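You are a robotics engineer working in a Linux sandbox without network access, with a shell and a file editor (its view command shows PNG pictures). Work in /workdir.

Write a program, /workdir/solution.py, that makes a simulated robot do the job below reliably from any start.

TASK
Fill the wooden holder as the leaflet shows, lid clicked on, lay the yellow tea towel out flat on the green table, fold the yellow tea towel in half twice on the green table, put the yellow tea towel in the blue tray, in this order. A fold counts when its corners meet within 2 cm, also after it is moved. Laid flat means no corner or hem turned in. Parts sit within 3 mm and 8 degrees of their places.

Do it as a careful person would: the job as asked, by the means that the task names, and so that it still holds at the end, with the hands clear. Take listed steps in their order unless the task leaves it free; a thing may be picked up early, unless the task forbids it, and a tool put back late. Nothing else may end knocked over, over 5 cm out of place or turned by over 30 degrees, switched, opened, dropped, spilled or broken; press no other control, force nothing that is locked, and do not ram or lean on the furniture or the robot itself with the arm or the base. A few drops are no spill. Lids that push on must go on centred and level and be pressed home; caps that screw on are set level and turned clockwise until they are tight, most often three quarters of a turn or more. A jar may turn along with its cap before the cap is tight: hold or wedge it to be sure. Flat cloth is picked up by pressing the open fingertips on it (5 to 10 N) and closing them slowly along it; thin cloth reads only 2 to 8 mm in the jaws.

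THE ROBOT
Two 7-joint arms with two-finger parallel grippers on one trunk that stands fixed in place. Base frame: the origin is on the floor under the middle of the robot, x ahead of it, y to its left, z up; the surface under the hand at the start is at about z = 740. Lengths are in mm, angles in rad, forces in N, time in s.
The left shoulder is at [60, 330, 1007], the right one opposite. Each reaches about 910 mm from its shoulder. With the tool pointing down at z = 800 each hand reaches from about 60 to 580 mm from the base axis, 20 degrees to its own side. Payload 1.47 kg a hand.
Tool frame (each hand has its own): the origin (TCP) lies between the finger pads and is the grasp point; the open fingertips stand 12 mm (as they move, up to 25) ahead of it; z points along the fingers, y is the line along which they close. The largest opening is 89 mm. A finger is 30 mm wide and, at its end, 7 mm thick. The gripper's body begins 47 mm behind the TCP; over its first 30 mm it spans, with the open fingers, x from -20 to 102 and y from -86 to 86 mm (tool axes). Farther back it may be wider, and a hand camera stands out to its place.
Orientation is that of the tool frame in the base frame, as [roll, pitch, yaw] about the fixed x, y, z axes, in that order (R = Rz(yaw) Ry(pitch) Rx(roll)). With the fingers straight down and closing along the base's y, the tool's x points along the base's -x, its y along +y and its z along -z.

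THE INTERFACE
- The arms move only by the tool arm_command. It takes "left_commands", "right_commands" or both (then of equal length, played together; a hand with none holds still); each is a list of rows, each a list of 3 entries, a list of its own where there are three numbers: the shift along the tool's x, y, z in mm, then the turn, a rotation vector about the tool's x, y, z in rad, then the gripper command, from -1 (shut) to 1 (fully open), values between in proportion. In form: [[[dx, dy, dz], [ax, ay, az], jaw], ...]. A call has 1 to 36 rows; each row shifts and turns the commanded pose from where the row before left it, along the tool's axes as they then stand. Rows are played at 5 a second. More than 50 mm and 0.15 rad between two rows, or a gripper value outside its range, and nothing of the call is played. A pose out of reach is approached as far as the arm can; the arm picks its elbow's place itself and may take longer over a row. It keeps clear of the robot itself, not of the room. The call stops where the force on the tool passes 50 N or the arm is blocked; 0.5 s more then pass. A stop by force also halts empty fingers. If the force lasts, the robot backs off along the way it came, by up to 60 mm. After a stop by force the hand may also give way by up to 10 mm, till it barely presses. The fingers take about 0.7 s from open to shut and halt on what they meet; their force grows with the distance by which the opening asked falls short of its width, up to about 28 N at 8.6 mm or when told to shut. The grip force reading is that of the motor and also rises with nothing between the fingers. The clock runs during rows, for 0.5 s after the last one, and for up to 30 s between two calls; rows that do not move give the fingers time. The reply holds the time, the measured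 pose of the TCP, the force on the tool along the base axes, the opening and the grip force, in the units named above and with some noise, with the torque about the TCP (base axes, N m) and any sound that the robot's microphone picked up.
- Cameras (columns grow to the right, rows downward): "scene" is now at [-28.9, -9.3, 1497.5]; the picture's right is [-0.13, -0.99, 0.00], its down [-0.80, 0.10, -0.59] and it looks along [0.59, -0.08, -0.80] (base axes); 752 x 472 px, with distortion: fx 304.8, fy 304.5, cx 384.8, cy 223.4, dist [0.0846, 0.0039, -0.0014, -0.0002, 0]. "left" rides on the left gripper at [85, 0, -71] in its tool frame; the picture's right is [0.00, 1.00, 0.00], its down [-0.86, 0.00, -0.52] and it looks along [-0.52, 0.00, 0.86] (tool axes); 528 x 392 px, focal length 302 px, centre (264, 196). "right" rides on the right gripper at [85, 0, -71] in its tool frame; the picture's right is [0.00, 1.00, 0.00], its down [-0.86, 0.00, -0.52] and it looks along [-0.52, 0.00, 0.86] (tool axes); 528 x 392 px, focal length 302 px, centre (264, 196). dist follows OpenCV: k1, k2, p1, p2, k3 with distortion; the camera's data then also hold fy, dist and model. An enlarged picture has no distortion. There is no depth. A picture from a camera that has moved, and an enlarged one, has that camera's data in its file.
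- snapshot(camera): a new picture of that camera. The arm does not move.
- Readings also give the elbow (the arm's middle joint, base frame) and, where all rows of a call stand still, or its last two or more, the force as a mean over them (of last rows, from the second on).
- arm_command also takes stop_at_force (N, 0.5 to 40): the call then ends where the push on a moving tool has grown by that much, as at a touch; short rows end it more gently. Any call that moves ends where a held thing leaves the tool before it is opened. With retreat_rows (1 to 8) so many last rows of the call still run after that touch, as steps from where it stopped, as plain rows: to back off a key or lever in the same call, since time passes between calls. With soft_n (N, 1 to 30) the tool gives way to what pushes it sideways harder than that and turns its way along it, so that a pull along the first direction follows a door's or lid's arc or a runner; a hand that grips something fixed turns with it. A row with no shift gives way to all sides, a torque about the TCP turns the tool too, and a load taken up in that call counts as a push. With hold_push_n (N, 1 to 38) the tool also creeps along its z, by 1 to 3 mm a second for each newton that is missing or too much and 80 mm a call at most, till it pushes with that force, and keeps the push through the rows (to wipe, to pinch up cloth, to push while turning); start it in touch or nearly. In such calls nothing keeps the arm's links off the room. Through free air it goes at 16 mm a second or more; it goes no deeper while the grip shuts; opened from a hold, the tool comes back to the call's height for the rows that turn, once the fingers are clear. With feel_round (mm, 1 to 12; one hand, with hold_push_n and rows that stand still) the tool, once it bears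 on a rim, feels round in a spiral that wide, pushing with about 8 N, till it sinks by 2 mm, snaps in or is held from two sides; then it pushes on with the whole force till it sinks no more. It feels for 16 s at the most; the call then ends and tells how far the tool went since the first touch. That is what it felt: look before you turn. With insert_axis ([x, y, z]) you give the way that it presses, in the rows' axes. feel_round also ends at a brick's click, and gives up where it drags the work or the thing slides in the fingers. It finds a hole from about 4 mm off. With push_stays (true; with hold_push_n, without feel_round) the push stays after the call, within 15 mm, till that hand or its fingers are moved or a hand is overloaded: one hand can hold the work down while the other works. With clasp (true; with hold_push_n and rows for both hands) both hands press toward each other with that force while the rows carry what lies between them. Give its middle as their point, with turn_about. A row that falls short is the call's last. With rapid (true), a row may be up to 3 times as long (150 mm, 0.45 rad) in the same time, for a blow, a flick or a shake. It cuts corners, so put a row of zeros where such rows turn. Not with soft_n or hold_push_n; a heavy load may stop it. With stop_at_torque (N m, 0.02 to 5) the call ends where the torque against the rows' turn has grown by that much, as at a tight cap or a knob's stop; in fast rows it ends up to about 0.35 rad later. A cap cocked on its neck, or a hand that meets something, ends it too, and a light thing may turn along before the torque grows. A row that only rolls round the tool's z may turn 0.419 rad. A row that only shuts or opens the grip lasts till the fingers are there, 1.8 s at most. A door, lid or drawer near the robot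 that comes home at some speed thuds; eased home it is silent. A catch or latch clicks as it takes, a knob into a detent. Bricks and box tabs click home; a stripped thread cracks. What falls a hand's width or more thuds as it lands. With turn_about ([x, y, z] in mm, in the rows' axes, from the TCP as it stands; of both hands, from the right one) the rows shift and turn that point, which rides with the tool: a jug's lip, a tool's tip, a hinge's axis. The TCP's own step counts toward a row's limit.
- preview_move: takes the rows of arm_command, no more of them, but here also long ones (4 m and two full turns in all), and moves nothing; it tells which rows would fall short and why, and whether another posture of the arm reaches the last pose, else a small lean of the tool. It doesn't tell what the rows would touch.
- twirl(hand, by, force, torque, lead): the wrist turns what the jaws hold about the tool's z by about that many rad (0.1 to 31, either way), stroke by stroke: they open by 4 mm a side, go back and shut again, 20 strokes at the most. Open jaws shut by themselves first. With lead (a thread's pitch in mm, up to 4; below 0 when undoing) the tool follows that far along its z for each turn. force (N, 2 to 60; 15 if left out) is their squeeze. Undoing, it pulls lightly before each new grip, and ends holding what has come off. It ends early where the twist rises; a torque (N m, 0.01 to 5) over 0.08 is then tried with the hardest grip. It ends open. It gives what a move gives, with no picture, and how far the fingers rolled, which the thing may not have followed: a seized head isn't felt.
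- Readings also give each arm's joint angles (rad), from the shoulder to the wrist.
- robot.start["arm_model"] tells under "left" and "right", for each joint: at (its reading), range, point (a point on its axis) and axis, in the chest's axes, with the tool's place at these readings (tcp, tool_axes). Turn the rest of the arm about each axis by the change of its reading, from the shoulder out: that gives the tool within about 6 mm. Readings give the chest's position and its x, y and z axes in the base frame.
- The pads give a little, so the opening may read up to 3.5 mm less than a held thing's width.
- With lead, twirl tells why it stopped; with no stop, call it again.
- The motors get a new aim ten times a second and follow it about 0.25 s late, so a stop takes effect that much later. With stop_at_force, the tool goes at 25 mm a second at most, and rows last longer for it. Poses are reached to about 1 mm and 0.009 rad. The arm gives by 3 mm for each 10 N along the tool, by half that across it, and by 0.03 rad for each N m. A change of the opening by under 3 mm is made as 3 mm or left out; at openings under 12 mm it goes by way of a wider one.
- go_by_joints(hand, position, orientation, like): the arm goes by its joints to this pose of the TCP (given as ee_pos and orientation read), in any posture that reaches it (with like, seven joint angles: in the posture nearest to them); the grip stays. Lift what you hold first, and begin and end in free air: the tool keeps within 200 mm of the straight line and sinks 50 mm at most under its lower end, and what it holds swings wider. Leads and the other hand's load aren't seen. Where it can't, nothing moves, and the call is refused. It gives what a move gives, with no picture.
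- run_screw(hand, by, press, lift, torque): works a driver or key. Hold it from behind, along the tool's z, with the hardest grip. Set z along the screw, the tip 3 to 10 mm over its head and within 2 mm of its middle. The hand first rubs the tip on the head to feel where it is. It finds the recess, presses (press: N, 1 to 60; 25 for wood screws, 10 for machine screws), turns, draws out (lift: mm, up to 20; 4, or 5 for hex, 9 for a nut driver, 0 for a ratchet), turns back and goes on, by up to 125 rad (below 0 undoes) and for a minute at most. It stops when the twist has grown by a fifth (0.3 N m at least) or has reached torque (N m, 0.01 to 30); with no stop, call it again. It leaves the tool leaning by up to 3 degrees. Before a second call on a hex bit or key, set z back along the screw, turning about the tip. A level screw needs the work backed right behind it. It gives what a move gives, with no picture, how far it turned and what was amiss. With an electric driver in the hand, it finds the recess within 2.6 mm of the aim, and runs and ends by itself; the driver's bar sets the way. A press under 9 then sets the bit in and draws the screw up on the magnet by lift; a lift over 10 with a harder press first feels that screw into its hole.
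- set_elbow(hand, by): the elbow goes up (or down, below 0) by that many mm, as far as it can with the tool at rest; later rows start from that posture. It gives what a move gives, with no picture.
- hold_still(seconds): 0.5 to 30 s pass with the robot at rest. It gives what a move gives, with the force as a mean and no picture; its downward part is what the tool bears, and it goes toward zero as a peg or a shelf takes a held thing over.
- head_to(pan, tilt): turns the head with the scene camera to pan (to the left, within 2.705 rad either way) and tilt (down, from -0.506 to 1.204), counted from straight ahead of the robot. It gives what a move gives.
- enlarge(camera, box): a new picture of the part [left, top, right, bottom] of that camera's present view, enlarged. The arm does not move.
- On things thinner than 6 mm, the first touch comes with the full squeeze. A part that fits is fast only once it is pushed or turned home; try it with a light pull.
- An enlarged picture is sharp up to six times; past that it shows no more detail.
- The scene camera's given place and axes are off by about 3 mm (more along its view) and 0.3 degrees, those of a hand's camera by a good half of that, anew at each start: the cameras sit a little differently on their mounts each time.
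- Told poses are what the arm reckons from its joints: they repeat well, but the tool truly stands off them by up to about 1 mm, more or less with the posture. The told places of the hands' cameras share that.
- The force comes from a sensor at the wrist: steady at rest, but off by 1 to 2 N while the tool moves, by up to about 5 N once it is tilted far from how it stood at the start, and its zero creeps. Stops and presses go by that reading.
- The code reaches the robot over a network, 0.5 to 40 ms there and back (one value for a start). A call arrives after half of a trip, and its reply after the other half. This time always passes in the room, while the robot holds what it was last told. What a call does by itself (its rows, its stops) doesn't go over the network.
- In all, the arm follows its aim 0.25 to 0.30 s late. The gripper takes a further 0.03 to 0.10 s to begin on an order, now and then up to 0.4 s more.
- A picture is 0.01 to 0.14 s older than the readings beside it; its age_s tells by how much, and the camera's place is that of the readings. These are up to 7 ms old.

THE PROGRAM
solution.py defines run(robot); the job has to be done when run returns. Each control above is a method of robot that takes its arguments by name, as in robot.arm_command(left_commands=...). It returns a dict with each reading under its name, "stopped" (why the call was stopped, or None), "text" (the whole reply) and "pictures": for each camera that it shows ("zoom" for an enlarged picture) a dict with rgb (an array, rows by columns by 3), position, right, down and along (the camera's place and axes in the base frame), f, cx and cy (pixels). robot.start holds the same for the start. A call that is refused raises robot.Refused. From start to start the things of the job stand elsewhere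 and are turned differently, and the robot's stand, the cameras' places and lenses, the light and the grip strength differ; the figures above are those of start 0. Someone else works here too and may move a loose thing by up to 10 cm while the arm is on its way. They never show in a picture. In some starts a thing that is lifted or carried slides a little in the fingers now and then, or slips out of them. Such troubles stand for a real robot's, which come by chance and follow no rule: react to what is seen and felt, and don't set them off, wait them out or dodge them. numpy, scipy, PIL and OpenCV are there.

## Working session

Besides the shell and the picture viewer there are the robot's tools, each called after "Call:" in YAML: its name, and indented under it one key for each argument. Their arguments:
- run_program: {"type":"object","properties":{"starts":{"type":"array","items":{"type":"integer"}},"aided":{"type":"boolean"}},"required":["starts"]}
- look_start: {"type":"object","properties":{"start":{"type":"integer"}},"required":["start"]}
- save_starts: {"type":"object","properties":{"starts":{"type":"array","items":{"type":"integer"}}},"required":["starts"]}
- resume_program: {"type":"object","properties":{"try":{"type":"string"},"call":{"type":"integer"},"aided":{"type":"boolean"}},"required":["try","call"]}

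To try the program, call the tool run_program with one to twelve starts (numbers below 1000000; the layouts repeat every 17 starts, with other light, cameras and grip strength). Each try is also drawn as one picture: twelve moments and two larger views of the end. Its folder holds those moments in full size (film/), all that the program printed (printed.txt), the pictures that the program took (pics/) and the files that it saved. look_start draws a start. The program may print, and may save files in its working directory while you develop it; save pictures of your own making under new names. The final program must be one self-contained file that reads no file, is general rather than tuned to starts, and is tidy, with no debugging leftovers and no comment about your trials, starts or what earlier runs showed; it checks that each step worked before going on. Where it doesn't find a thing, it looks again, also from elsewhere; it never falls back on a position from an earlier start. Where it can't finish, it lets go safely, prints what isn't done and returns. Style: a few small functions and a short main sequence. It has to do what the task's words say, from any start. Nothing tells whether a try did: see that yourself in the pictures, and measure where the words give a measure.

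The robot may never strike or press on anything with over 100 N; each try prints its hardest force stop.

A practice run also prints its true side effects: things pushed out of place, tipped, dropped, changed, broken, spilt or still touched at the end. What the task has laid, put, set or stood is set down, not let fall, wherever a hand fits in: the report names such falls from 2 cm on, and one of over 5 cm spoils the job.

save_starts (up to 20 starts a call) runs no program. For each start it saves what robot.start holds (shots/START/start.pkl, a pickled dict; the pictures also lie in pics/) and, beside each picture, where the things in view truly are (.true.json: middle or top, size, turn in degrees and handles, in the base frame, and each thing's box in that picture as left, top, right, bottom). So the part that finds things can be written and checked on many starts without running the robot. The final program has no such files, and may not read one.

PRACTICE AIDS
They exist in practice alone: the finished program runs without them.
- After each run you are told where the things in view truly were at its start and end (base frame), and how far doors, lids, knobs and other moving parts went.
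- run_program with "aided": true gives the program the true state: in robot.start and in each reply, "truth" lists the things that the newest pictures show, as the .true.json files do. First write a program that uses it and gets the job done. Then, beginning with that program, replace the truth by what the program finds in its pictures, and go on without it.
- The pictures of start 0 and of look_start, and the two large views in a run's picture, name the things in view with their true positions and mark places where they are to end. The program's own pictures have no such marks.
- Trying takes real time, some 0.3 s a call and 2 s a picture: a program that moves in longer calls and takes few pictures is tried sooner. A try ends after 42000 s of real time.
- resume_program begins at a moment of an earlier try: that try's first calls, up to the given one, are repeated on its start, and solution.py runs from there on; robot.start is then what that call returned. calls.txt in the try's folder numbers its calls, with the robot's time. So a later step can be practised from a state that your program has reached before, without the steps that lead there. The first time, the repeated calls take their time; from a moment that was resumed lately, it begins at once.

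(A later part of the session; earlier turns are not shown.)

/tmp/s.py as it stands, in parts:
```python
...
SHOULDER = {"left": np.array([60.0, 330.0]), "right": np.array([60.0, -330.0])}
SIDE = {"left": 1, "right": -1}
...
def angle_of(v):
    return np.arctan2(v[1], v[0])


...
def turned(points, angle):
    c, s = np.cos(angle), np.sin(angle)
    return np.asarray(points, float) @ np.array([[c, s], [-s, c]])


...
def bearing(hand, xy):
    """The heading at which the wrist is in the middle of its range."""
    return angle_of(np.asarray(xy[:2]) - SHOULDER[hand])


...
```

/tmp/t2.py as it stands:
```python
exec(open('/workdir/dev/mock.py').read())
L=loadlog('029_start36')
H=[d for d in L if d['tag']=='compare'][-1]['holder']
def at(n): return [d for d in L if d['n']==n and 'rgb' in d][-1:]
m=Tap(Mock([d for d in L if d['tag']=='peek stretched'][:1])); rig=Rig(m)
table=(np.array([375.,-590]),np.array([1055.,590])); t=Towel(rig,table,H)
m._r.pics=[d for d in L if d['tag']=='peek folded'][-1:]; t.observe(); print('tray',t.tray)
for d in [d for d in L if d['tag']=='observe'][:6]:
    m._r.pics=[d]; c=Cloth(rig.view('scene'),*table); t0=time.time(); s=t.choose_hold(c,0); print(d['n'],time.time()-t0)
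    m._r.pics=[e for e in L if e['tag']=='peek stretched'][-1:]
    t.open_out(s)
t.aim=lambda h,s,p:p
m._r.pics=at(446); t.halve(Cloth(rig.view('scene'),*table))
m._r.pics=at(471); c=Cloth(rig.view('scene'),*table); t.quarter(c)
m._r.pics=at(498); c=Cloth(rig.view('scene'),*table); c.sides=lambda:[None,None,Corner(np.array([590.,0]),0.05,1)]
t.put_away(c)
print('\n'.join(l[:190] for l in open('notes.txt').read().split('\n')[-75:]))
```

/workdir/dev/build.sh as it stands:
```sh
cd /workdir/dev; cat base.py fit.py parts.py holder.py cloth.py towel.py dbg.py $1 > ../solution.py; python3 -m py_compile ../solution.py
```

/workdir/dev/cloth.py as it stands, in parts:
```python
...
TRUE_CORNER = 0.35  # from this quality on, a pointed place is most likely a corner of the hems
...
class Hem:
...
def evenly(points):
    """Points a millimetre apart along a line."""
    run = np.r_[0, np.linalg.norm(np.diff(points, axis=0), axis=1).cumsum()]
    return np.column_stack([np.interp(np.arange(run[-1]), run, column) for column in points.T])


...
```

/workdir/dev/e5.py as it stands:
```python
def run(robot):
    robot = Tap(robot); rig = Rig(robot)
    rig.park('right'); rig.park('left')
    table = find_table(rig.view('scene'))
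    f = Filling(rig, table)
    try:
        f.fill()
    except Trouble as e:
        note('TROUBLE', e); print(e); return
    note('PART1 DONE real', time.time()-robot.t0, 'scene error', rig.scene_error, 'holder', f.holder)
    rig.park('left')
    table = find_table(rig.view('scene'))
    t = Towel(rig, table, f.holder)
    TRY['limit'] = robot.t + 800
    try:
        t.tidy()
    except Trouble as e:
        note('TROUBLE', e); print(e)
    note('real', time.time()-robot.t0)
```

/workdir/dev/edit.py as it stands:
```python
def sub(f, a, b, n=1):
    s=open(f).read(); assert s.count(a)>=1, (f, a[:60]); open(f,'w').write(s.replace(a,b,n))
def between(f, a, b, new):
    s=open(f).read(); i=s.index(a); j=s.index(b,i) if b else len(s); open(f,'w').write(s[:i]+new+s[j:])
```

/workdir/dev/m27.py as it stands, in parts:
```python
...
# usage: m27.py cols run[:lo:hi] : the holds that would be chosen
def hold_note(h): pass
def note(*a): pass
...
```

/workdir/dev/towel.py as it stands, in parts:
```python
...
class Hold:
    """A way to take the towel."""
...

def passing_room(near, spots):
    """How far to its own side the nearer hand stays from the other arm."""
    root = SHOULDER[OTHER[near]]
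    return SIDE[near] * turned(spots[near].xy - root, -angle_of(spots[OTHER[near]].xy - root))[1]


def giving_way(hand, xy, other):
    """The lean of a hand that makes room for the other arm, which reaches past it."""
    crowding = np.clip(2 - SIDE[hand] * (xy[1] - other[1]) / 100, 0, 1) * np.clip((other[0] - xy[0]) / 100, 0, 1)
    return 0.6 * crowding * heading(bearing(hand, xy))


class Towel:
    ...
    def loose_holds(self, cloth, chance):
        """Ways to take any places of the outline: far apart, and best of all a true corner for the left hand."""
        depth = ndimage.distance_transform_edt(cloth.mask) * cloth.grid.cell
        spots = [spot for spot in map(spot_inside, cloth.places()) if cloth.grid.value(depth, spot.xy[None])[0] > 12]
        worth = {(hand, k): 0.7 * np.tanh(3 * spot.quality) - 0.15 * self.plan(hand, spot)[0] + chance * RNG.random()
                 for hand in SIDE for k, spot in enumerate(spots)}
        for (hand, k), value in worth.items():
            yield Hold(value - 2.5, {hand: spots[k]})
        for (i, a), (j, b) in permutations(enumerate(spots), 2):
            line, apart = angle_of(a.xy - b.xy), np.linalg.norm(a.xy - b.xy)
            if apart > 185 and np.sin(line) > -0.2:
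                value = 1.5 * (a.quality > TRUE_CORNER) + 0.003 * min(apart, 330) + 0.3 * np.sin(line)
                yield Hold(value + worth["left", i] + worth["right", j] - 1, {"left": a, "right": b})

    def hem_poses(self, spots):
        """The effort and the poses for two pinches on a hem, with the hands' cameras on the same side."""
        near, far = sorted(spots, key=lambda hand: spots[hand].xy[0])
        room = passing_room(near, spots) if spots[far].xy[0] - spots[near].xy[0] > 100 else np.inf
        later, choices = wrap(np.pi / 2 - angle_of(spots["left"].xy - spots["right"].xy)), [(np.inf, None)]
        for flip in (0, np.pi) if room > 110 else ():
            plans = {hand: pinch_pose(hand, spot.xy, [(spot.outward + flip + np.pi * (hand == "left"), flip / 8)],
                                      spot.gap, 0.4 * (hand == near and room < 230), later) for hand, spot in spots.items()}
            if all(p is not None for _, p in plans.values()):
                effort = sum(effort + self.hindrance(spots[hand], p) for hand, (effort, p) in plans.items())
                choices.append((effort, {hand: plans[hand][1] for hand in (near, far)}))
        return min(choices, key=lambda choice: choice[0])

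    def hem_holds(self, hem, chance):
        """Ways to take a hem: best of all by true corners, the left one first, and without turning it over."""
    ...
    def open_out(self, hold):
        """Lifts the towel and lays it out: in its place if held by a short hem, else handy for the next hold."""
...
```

View /workdir/view/m.png

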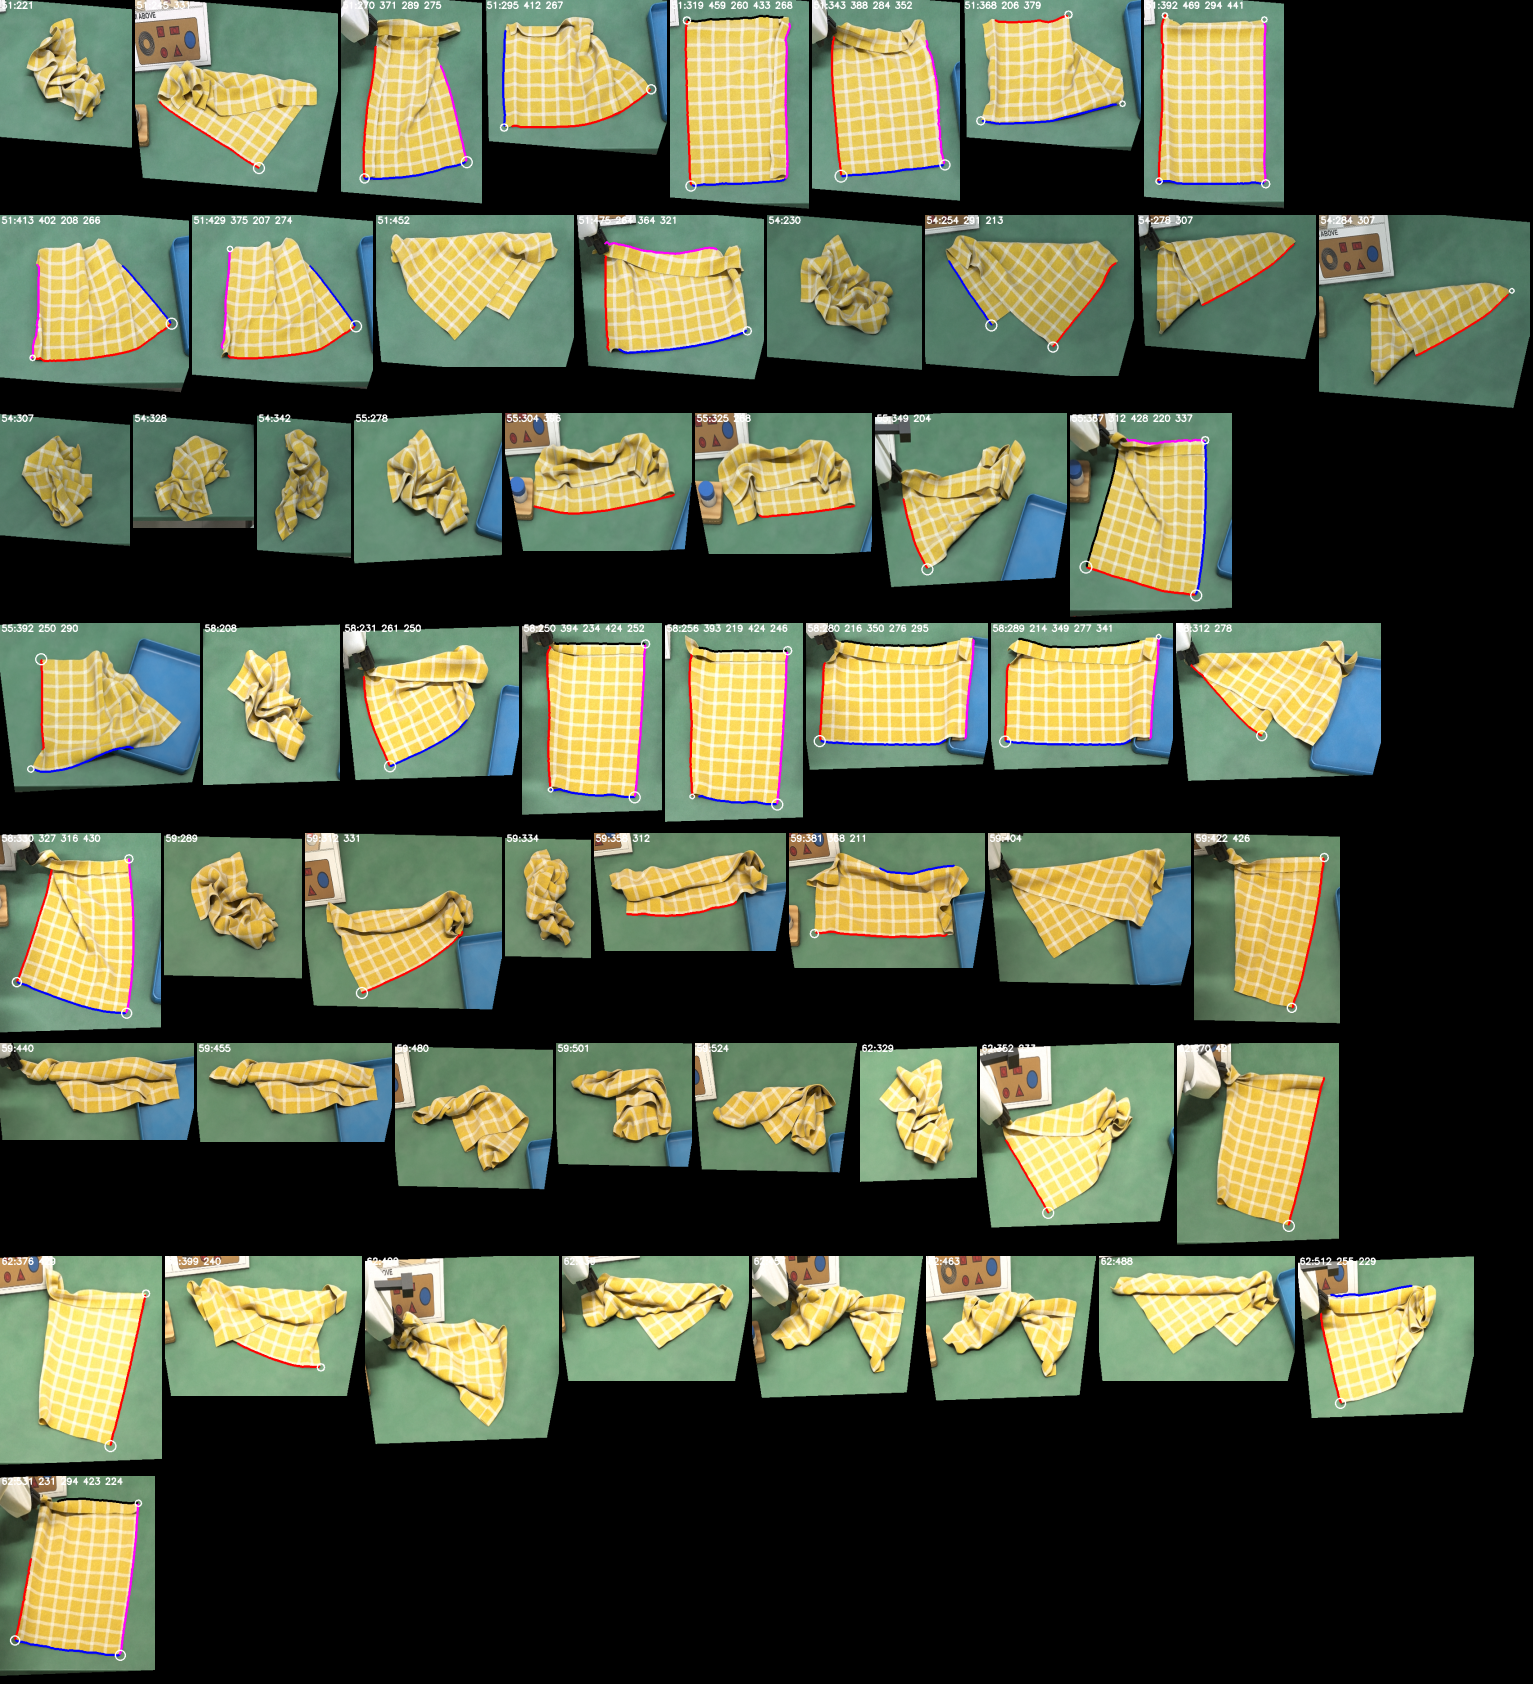

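```bash
cd /workdir/dev; sed -i 's/^def hold_note(h): pass/import off; off.hold_note=lambda h: None/' m27.py; time python3 m27.py 8 033_start51 033_start53 033_start55 033_start56:0:365 033_start58 033_start60 033_start61 && echo ok
```

```text
ok
real	0m29.962s
user	0m27.997s
sys	0m1.193s
```

View /workdir/view/m.png

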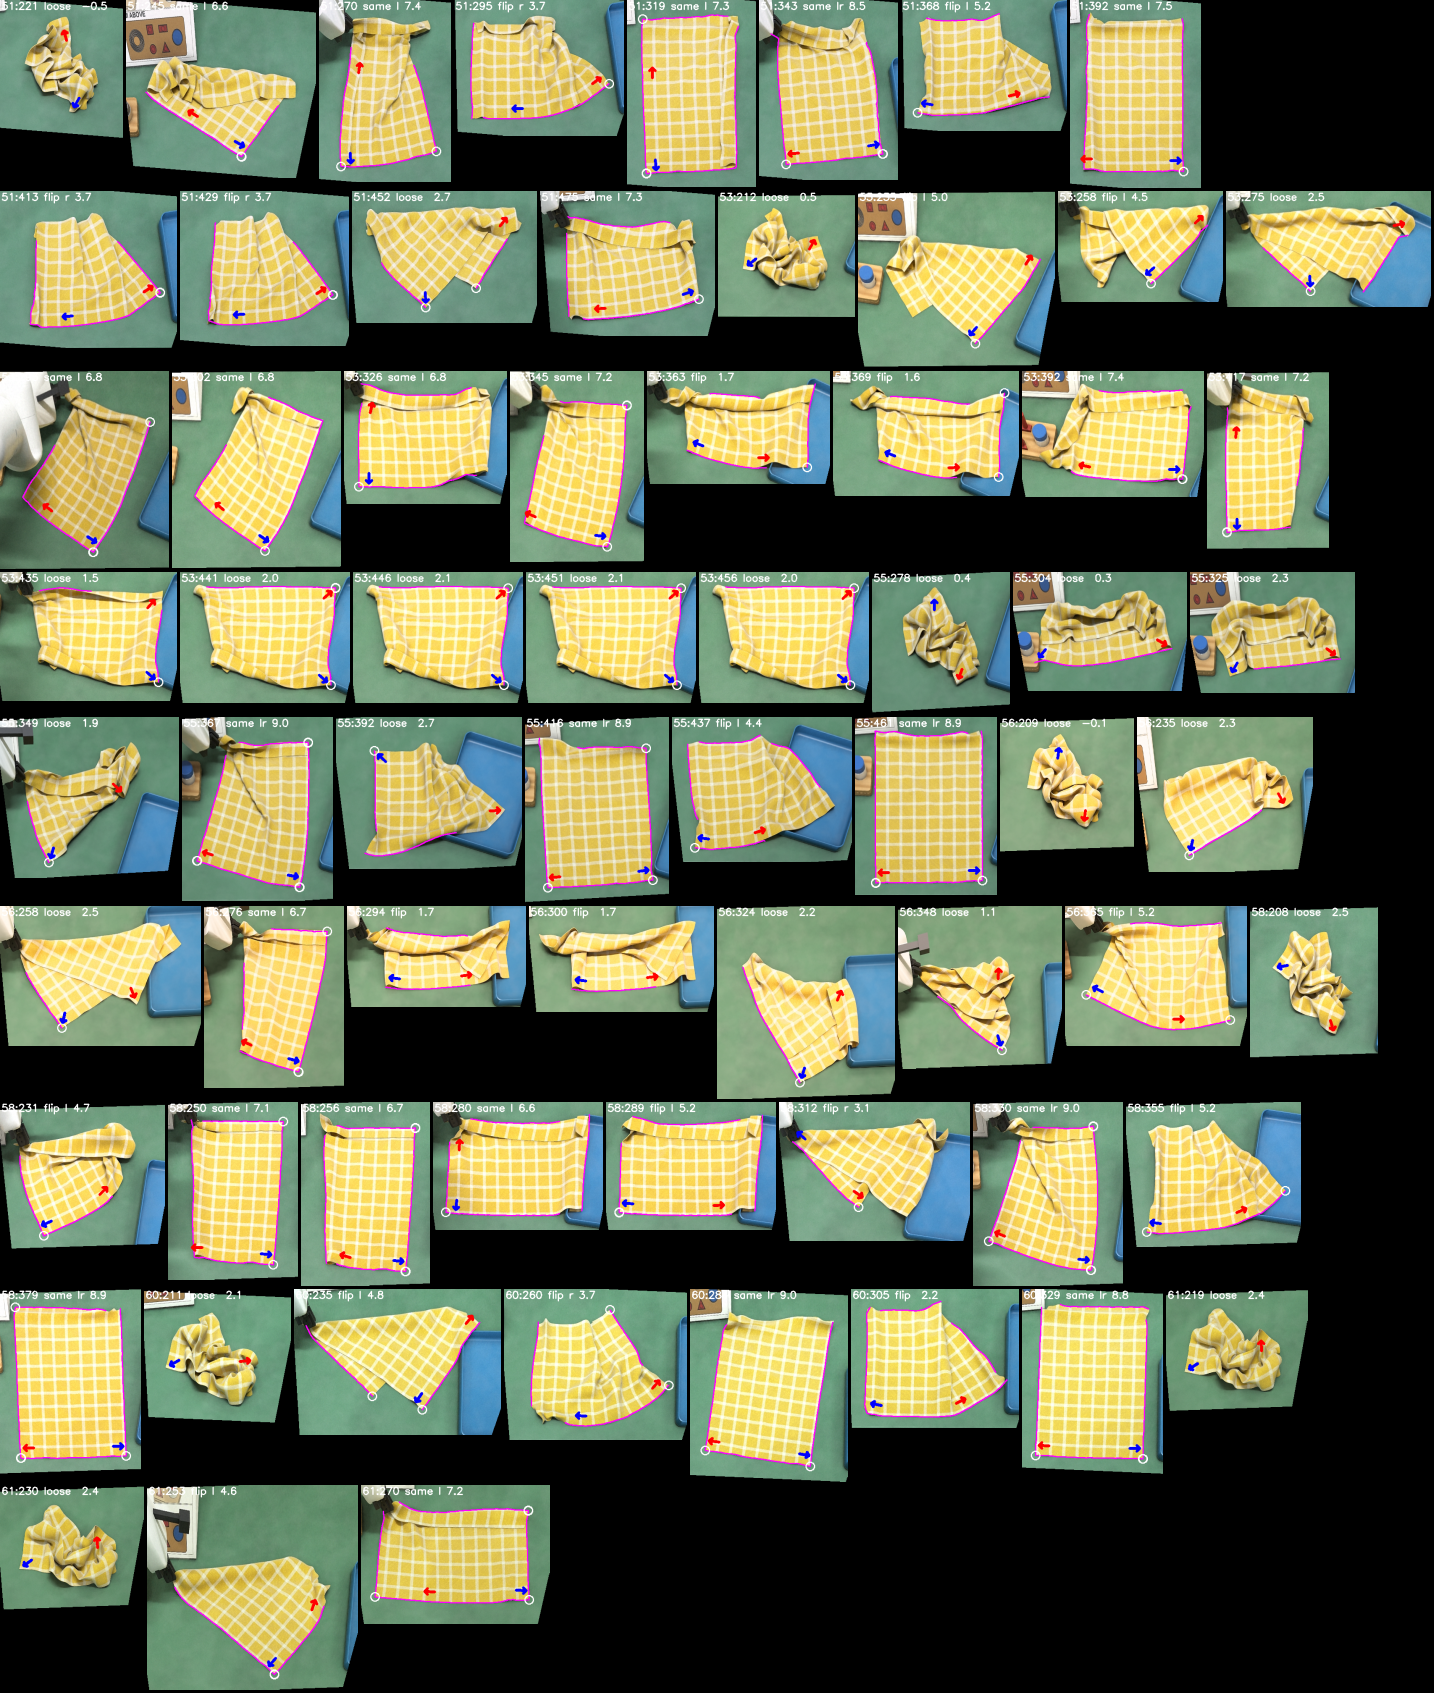

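```bash
cd /workdir/dev; python3 - <<'EOF'
from edit import *
between('towel.py','def passing_room','def giving_way','''def passing_room(spots):
    """How far to its own side the nearer hand stays from the other arm; below zero where the arms cross."""
    near, far = sorted(spots, key=lambda hand: spots[hand].xy[0])
    return SIDE[near] * turned(spots[near].xy - SHOULDER[far], -bearing(far, spots[far].xy))[1]


''')
sub('towel.py','''            line, apart = angle_of(a.xy - b.xy), np.linalg.norm(a.xy - b.xy)
            if apart > 185 and np.sin(line) > -0.2:
                value = 1.5 * (a.quality > TRUE_CORNER) + 0.003 * min(apart, 330) + 0.3 * np.sin(line)
                yield Hold(value + worth["left", i] + worth["right", j] - 1, {"left": a, "right": b})
''','''            pair, apart = {"left": a, "right": b}, np.linalg.norm(a.xy - b.xy)
            if apart > 185 and passing_room(pair) > 40:
                value = 1.5 * (a.quality > TRUE_CORNER) + 0.003 * min(apart, 330) + 0.004 * min(passing_room(pair), 160)
                yield Hold(value + worth["left", i] + worth["right", j] - 1.4, pair)
''')
sub('towel.py','''        near, far = sorted(spots, key=lambda hand: spots[hand].xy[0])
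        room = passing_room(near, spots) if spots[far].xy[0] - spots[near].xy[0] > 100 else np.inf
''','''        (near, far), room = sorted(spots, key=lambda hand: spots[hand].xy[0]), passing_room(spots)
        pitch = 0.4 * (spots[far].xy[0] - spots[near].xy[0] > 130 and room < 230)
''')
sub('towel.py','spot.gap, 0.4 * (hand == near and room < 230), later)','spot.gap, pitch * (hand == near), later)')
EOF
python3 m27.py 8 033_start51 033_start53:0:441 033_start55 033_start56:0:365 033_start58 033_start60 033_start61 && echo ok
```

```text
ok
```

View /workdir/view/m.png

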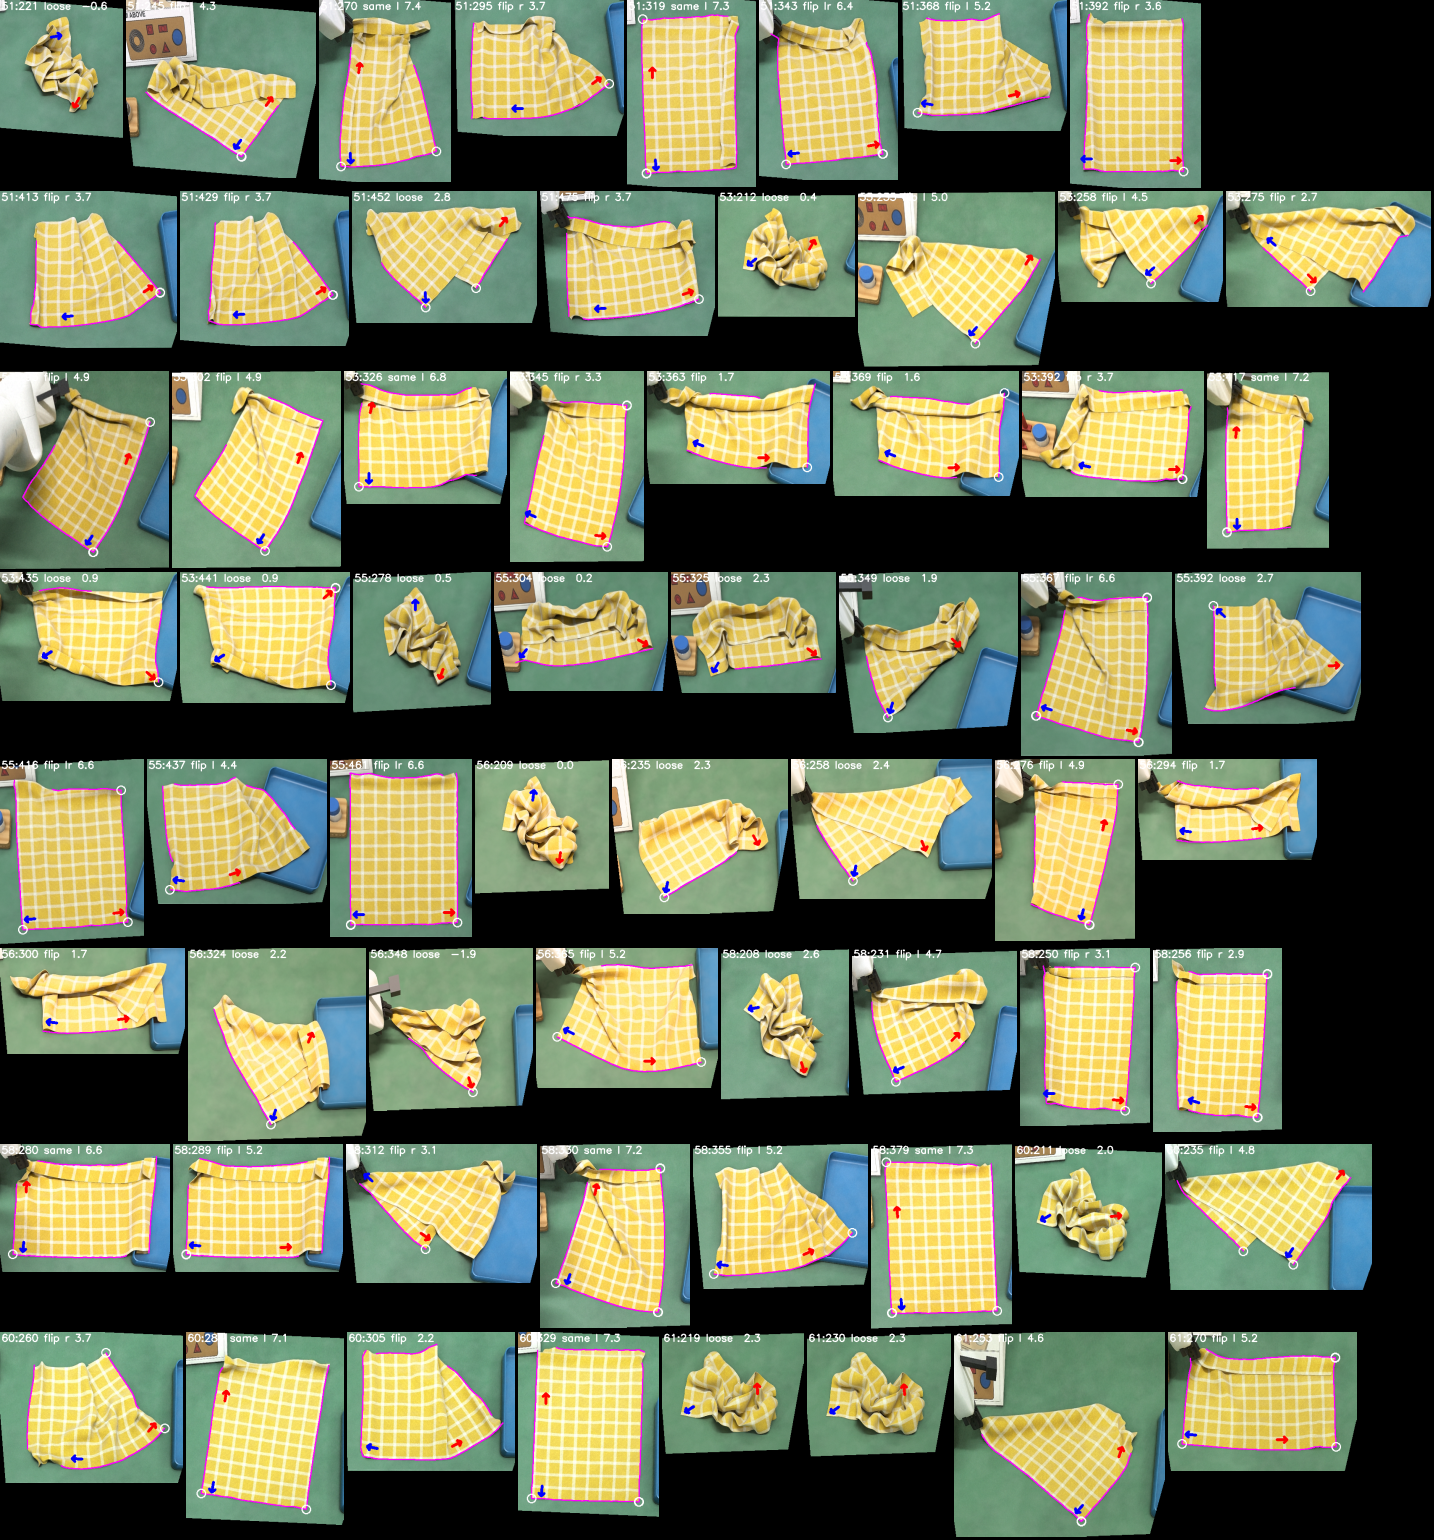

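```bash
cd /workdir/dev; sh build.sh e5.py; sed -i "s/^m._r.pics=\[d for d in L if d\['tag'\]=='peek folded'\]\[-1:\]; t.observe(); print('tray',t.tray)/&; t.clear[:]=100; t.room[:]=100/" /tmp/t2.py; python3 /tmp/t2.py | cut -c1-200 | head -50
```

```text
tray (array([ 589.54, -363.79]), np.float64(-0.41822453524968706))
221 0.15093684196472168
244 0.3355729579925537
264 0.33246445655822754
284 0.3145308494567871
308 0.3509972095489502
331 0.2913694381713867
[4 0s] OBSERVE area 41 [221. 177. 227. 157.] [0.23, 0.17, 0.02, 0.02, 0.02]
[5 0s] HOLD loose flip - 0.39 l0.0 [525.0, 74.0]  r0.5 [578.0, -105.0] 
[10 0s] PINCHED left 56 0 8 ok [2.5] [2.5] [-0.82  0.   -0.  ]
[16 0s] PINCHED right 46 0 8 ok [2.5] [2.5] [-0.5  0.  -0. ]
[20 0s]   stretched 534.0 435
[22 0s]    release at [array([835.  , 115.75,  16.  ]), array([ 835.  , -418.25,   16.  ])]
[24 0s] SMOOTH []
[25 0s] HOLD loose flip - 2.64 l0.7 [596.0, 1.0]  r0.2 [750.0, -308.0] 
[30 0s] PINCHED left 46 0 8 ok [2.5] [2.5] [-0.16 -0.    0.  ]
[36 0s] PINCHED right 56 0 8 ok [2.5] [2.5] [1.46 0.   0.  ]
[40 0s]   stretched 534.0 435
[42 0s]    release at [array([835.  , 115.75,  16.  ]), array([ 835.  , -418.24,   16.  ])]
[44 0s] SMOOTH []
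[45 0s] HOLD hem flip l 4.23 l1.0 [543.0, -152.0]  r1.0 [691.0, -249.0]  [-0.75  0.29 -0.27] [-0.66  0.    0.  ]
[53 0s] PINCHED left+right 40 0 8 ok [2.5, 2.5] [2.5, 2.5] [-0.75  0.29 -0.27] [-0.66 -0.   -0.  ]
[55 0s]   stretched 165.01 435
[57 0s]    release at [array([833.85,  65.85,  16.  ]), array([814.1 , -97.97,  16.  ])]
[59 0s] SMOOTH []
[60 0s] HOLD loose flip - 0.88 l0.2 [600.0, -5.0]  r0.2 [740.0, -303.0] 
[65 0s] PINCHED left 56 0 8 ok [2.5] [2.5] [-0.15 -0.   -0.  ]
[71 0s] PINCHED right 56 0 8 ok [2.5] [2.5] [ 1.42  0.   -0.  ]
[75 0s]   stretched 534.0 435
[77 0s]    release at [array([835.  , 115.75,  16.  ]), array([ 835.  , -418.25,   16.  ])]
[79 0s] SMOOTH []
[80 0s] HOLD hem flip - 2.19 l1.0 [626.0, 60.0]  r1.0 [634.0, -205.0]  [-1.58  0.    0.  ] [-1.29  0.    0.  ]
[88 0s] PINCHED left+right 40 0 8 ok [2.5, 2.5] [2.5, 2.5] [-1.58 -0.   -0.  ] [-1.29 -0.   -0.  ]
[90 0s]   stretched 256.79 435
[92 0s]    release at [array([835.  , 115.75,  16.  ]), array([ 835.  , -141.03,   16.  ])]
[94 0s] SMOOTH []
[95 0s] HOLD loose flip - 0.54 l0.2 [568.0, -50.0]  r0.0 [735.0, -326.0] 
[100 0s] PINCHED left 56 0 8 ok [2.5] [2.5] [-0.35  0.    0.  ]
[106 0s] PINCHED right 56 0 8 ok [2.5] [2.5] [ 1.49 -0.   -0.  ]
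[110 0s]   stretched 534.0 435
[112 0s]    release at [array([835.  , 115.76,  16.  ]), array([ 835.  , -418.24,   16.  ])]
[114 0s] SMOOTH []
[123 0s] PINCHED left+right 36 0 8 ok [2.5, 2.5] [2.5, 2.5] [-1.58 -0.   -0.  ] [ 1.56 -0.    0.  ]
[125 0s]   draped 255.1
[125 0s] place [487.5  40. ] -0.2 100.0
[127 0s]    release at [array([595.66, 148.22,  16.  ]), array([ 544.97, -101.8 ,   16.  ])]
[140 0s] PINCHED right+left 78 14 8 ok [2.5, 2.5] [2.5, 2.5] [0.2  0.25 0.05] [ 0.2 -0.  -0. ]
[143 0s] RIDGE right seen [163.5 163. ] [160.5 159.5] true None w 2.5 2.5
[146 0s]   draped 159.72
[146 0s] place [473.75 -65.  ] 0 100.0
```

```bash
cd /workdir/dev; cat >> /tmp/t2.py <<'EOF'
open('notes.txt','w').close()
hem=Hem(evenly(np.array([[730.,-20],[420,40]])),[True,True])
h=max(t.hem_holds(hem,0),key=lambda h:h.worth); hold_note(h)
m._r.pics=[e for e in L if e['tag']=='peek stretched'][-1:]
t.open_out(h); print(open('notes.txt').read())
EOF
python3 /tmp/t2.py | tail -9 | cut -c1-220
```

```text
[170 0s] HOLD hem same lr 8.88 l1.0 [439.0, 6.0]  r1.0 [701.0, -45.0]  [-0.19  0.39 -0.08] [-0.19  0.    0.  ]
[178 0s] PINCHED left+right 40 0 8 ok [2.5, 2.5] [2.5, 2.5] [-0.19  0.39 -0.08] [-0.19  0.    0.  ]
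[180 0s]   stretched 254.14 435
[180 0s] place [600.   0.] 0.0 100.0
[182 0s]    release at [array([797.  , 127.07,  16.  ]), array([ 797.  , -127.07,   16.  ])]
[185 0s]   released
[186 0s] SMOOTH ['left', 'right']
```

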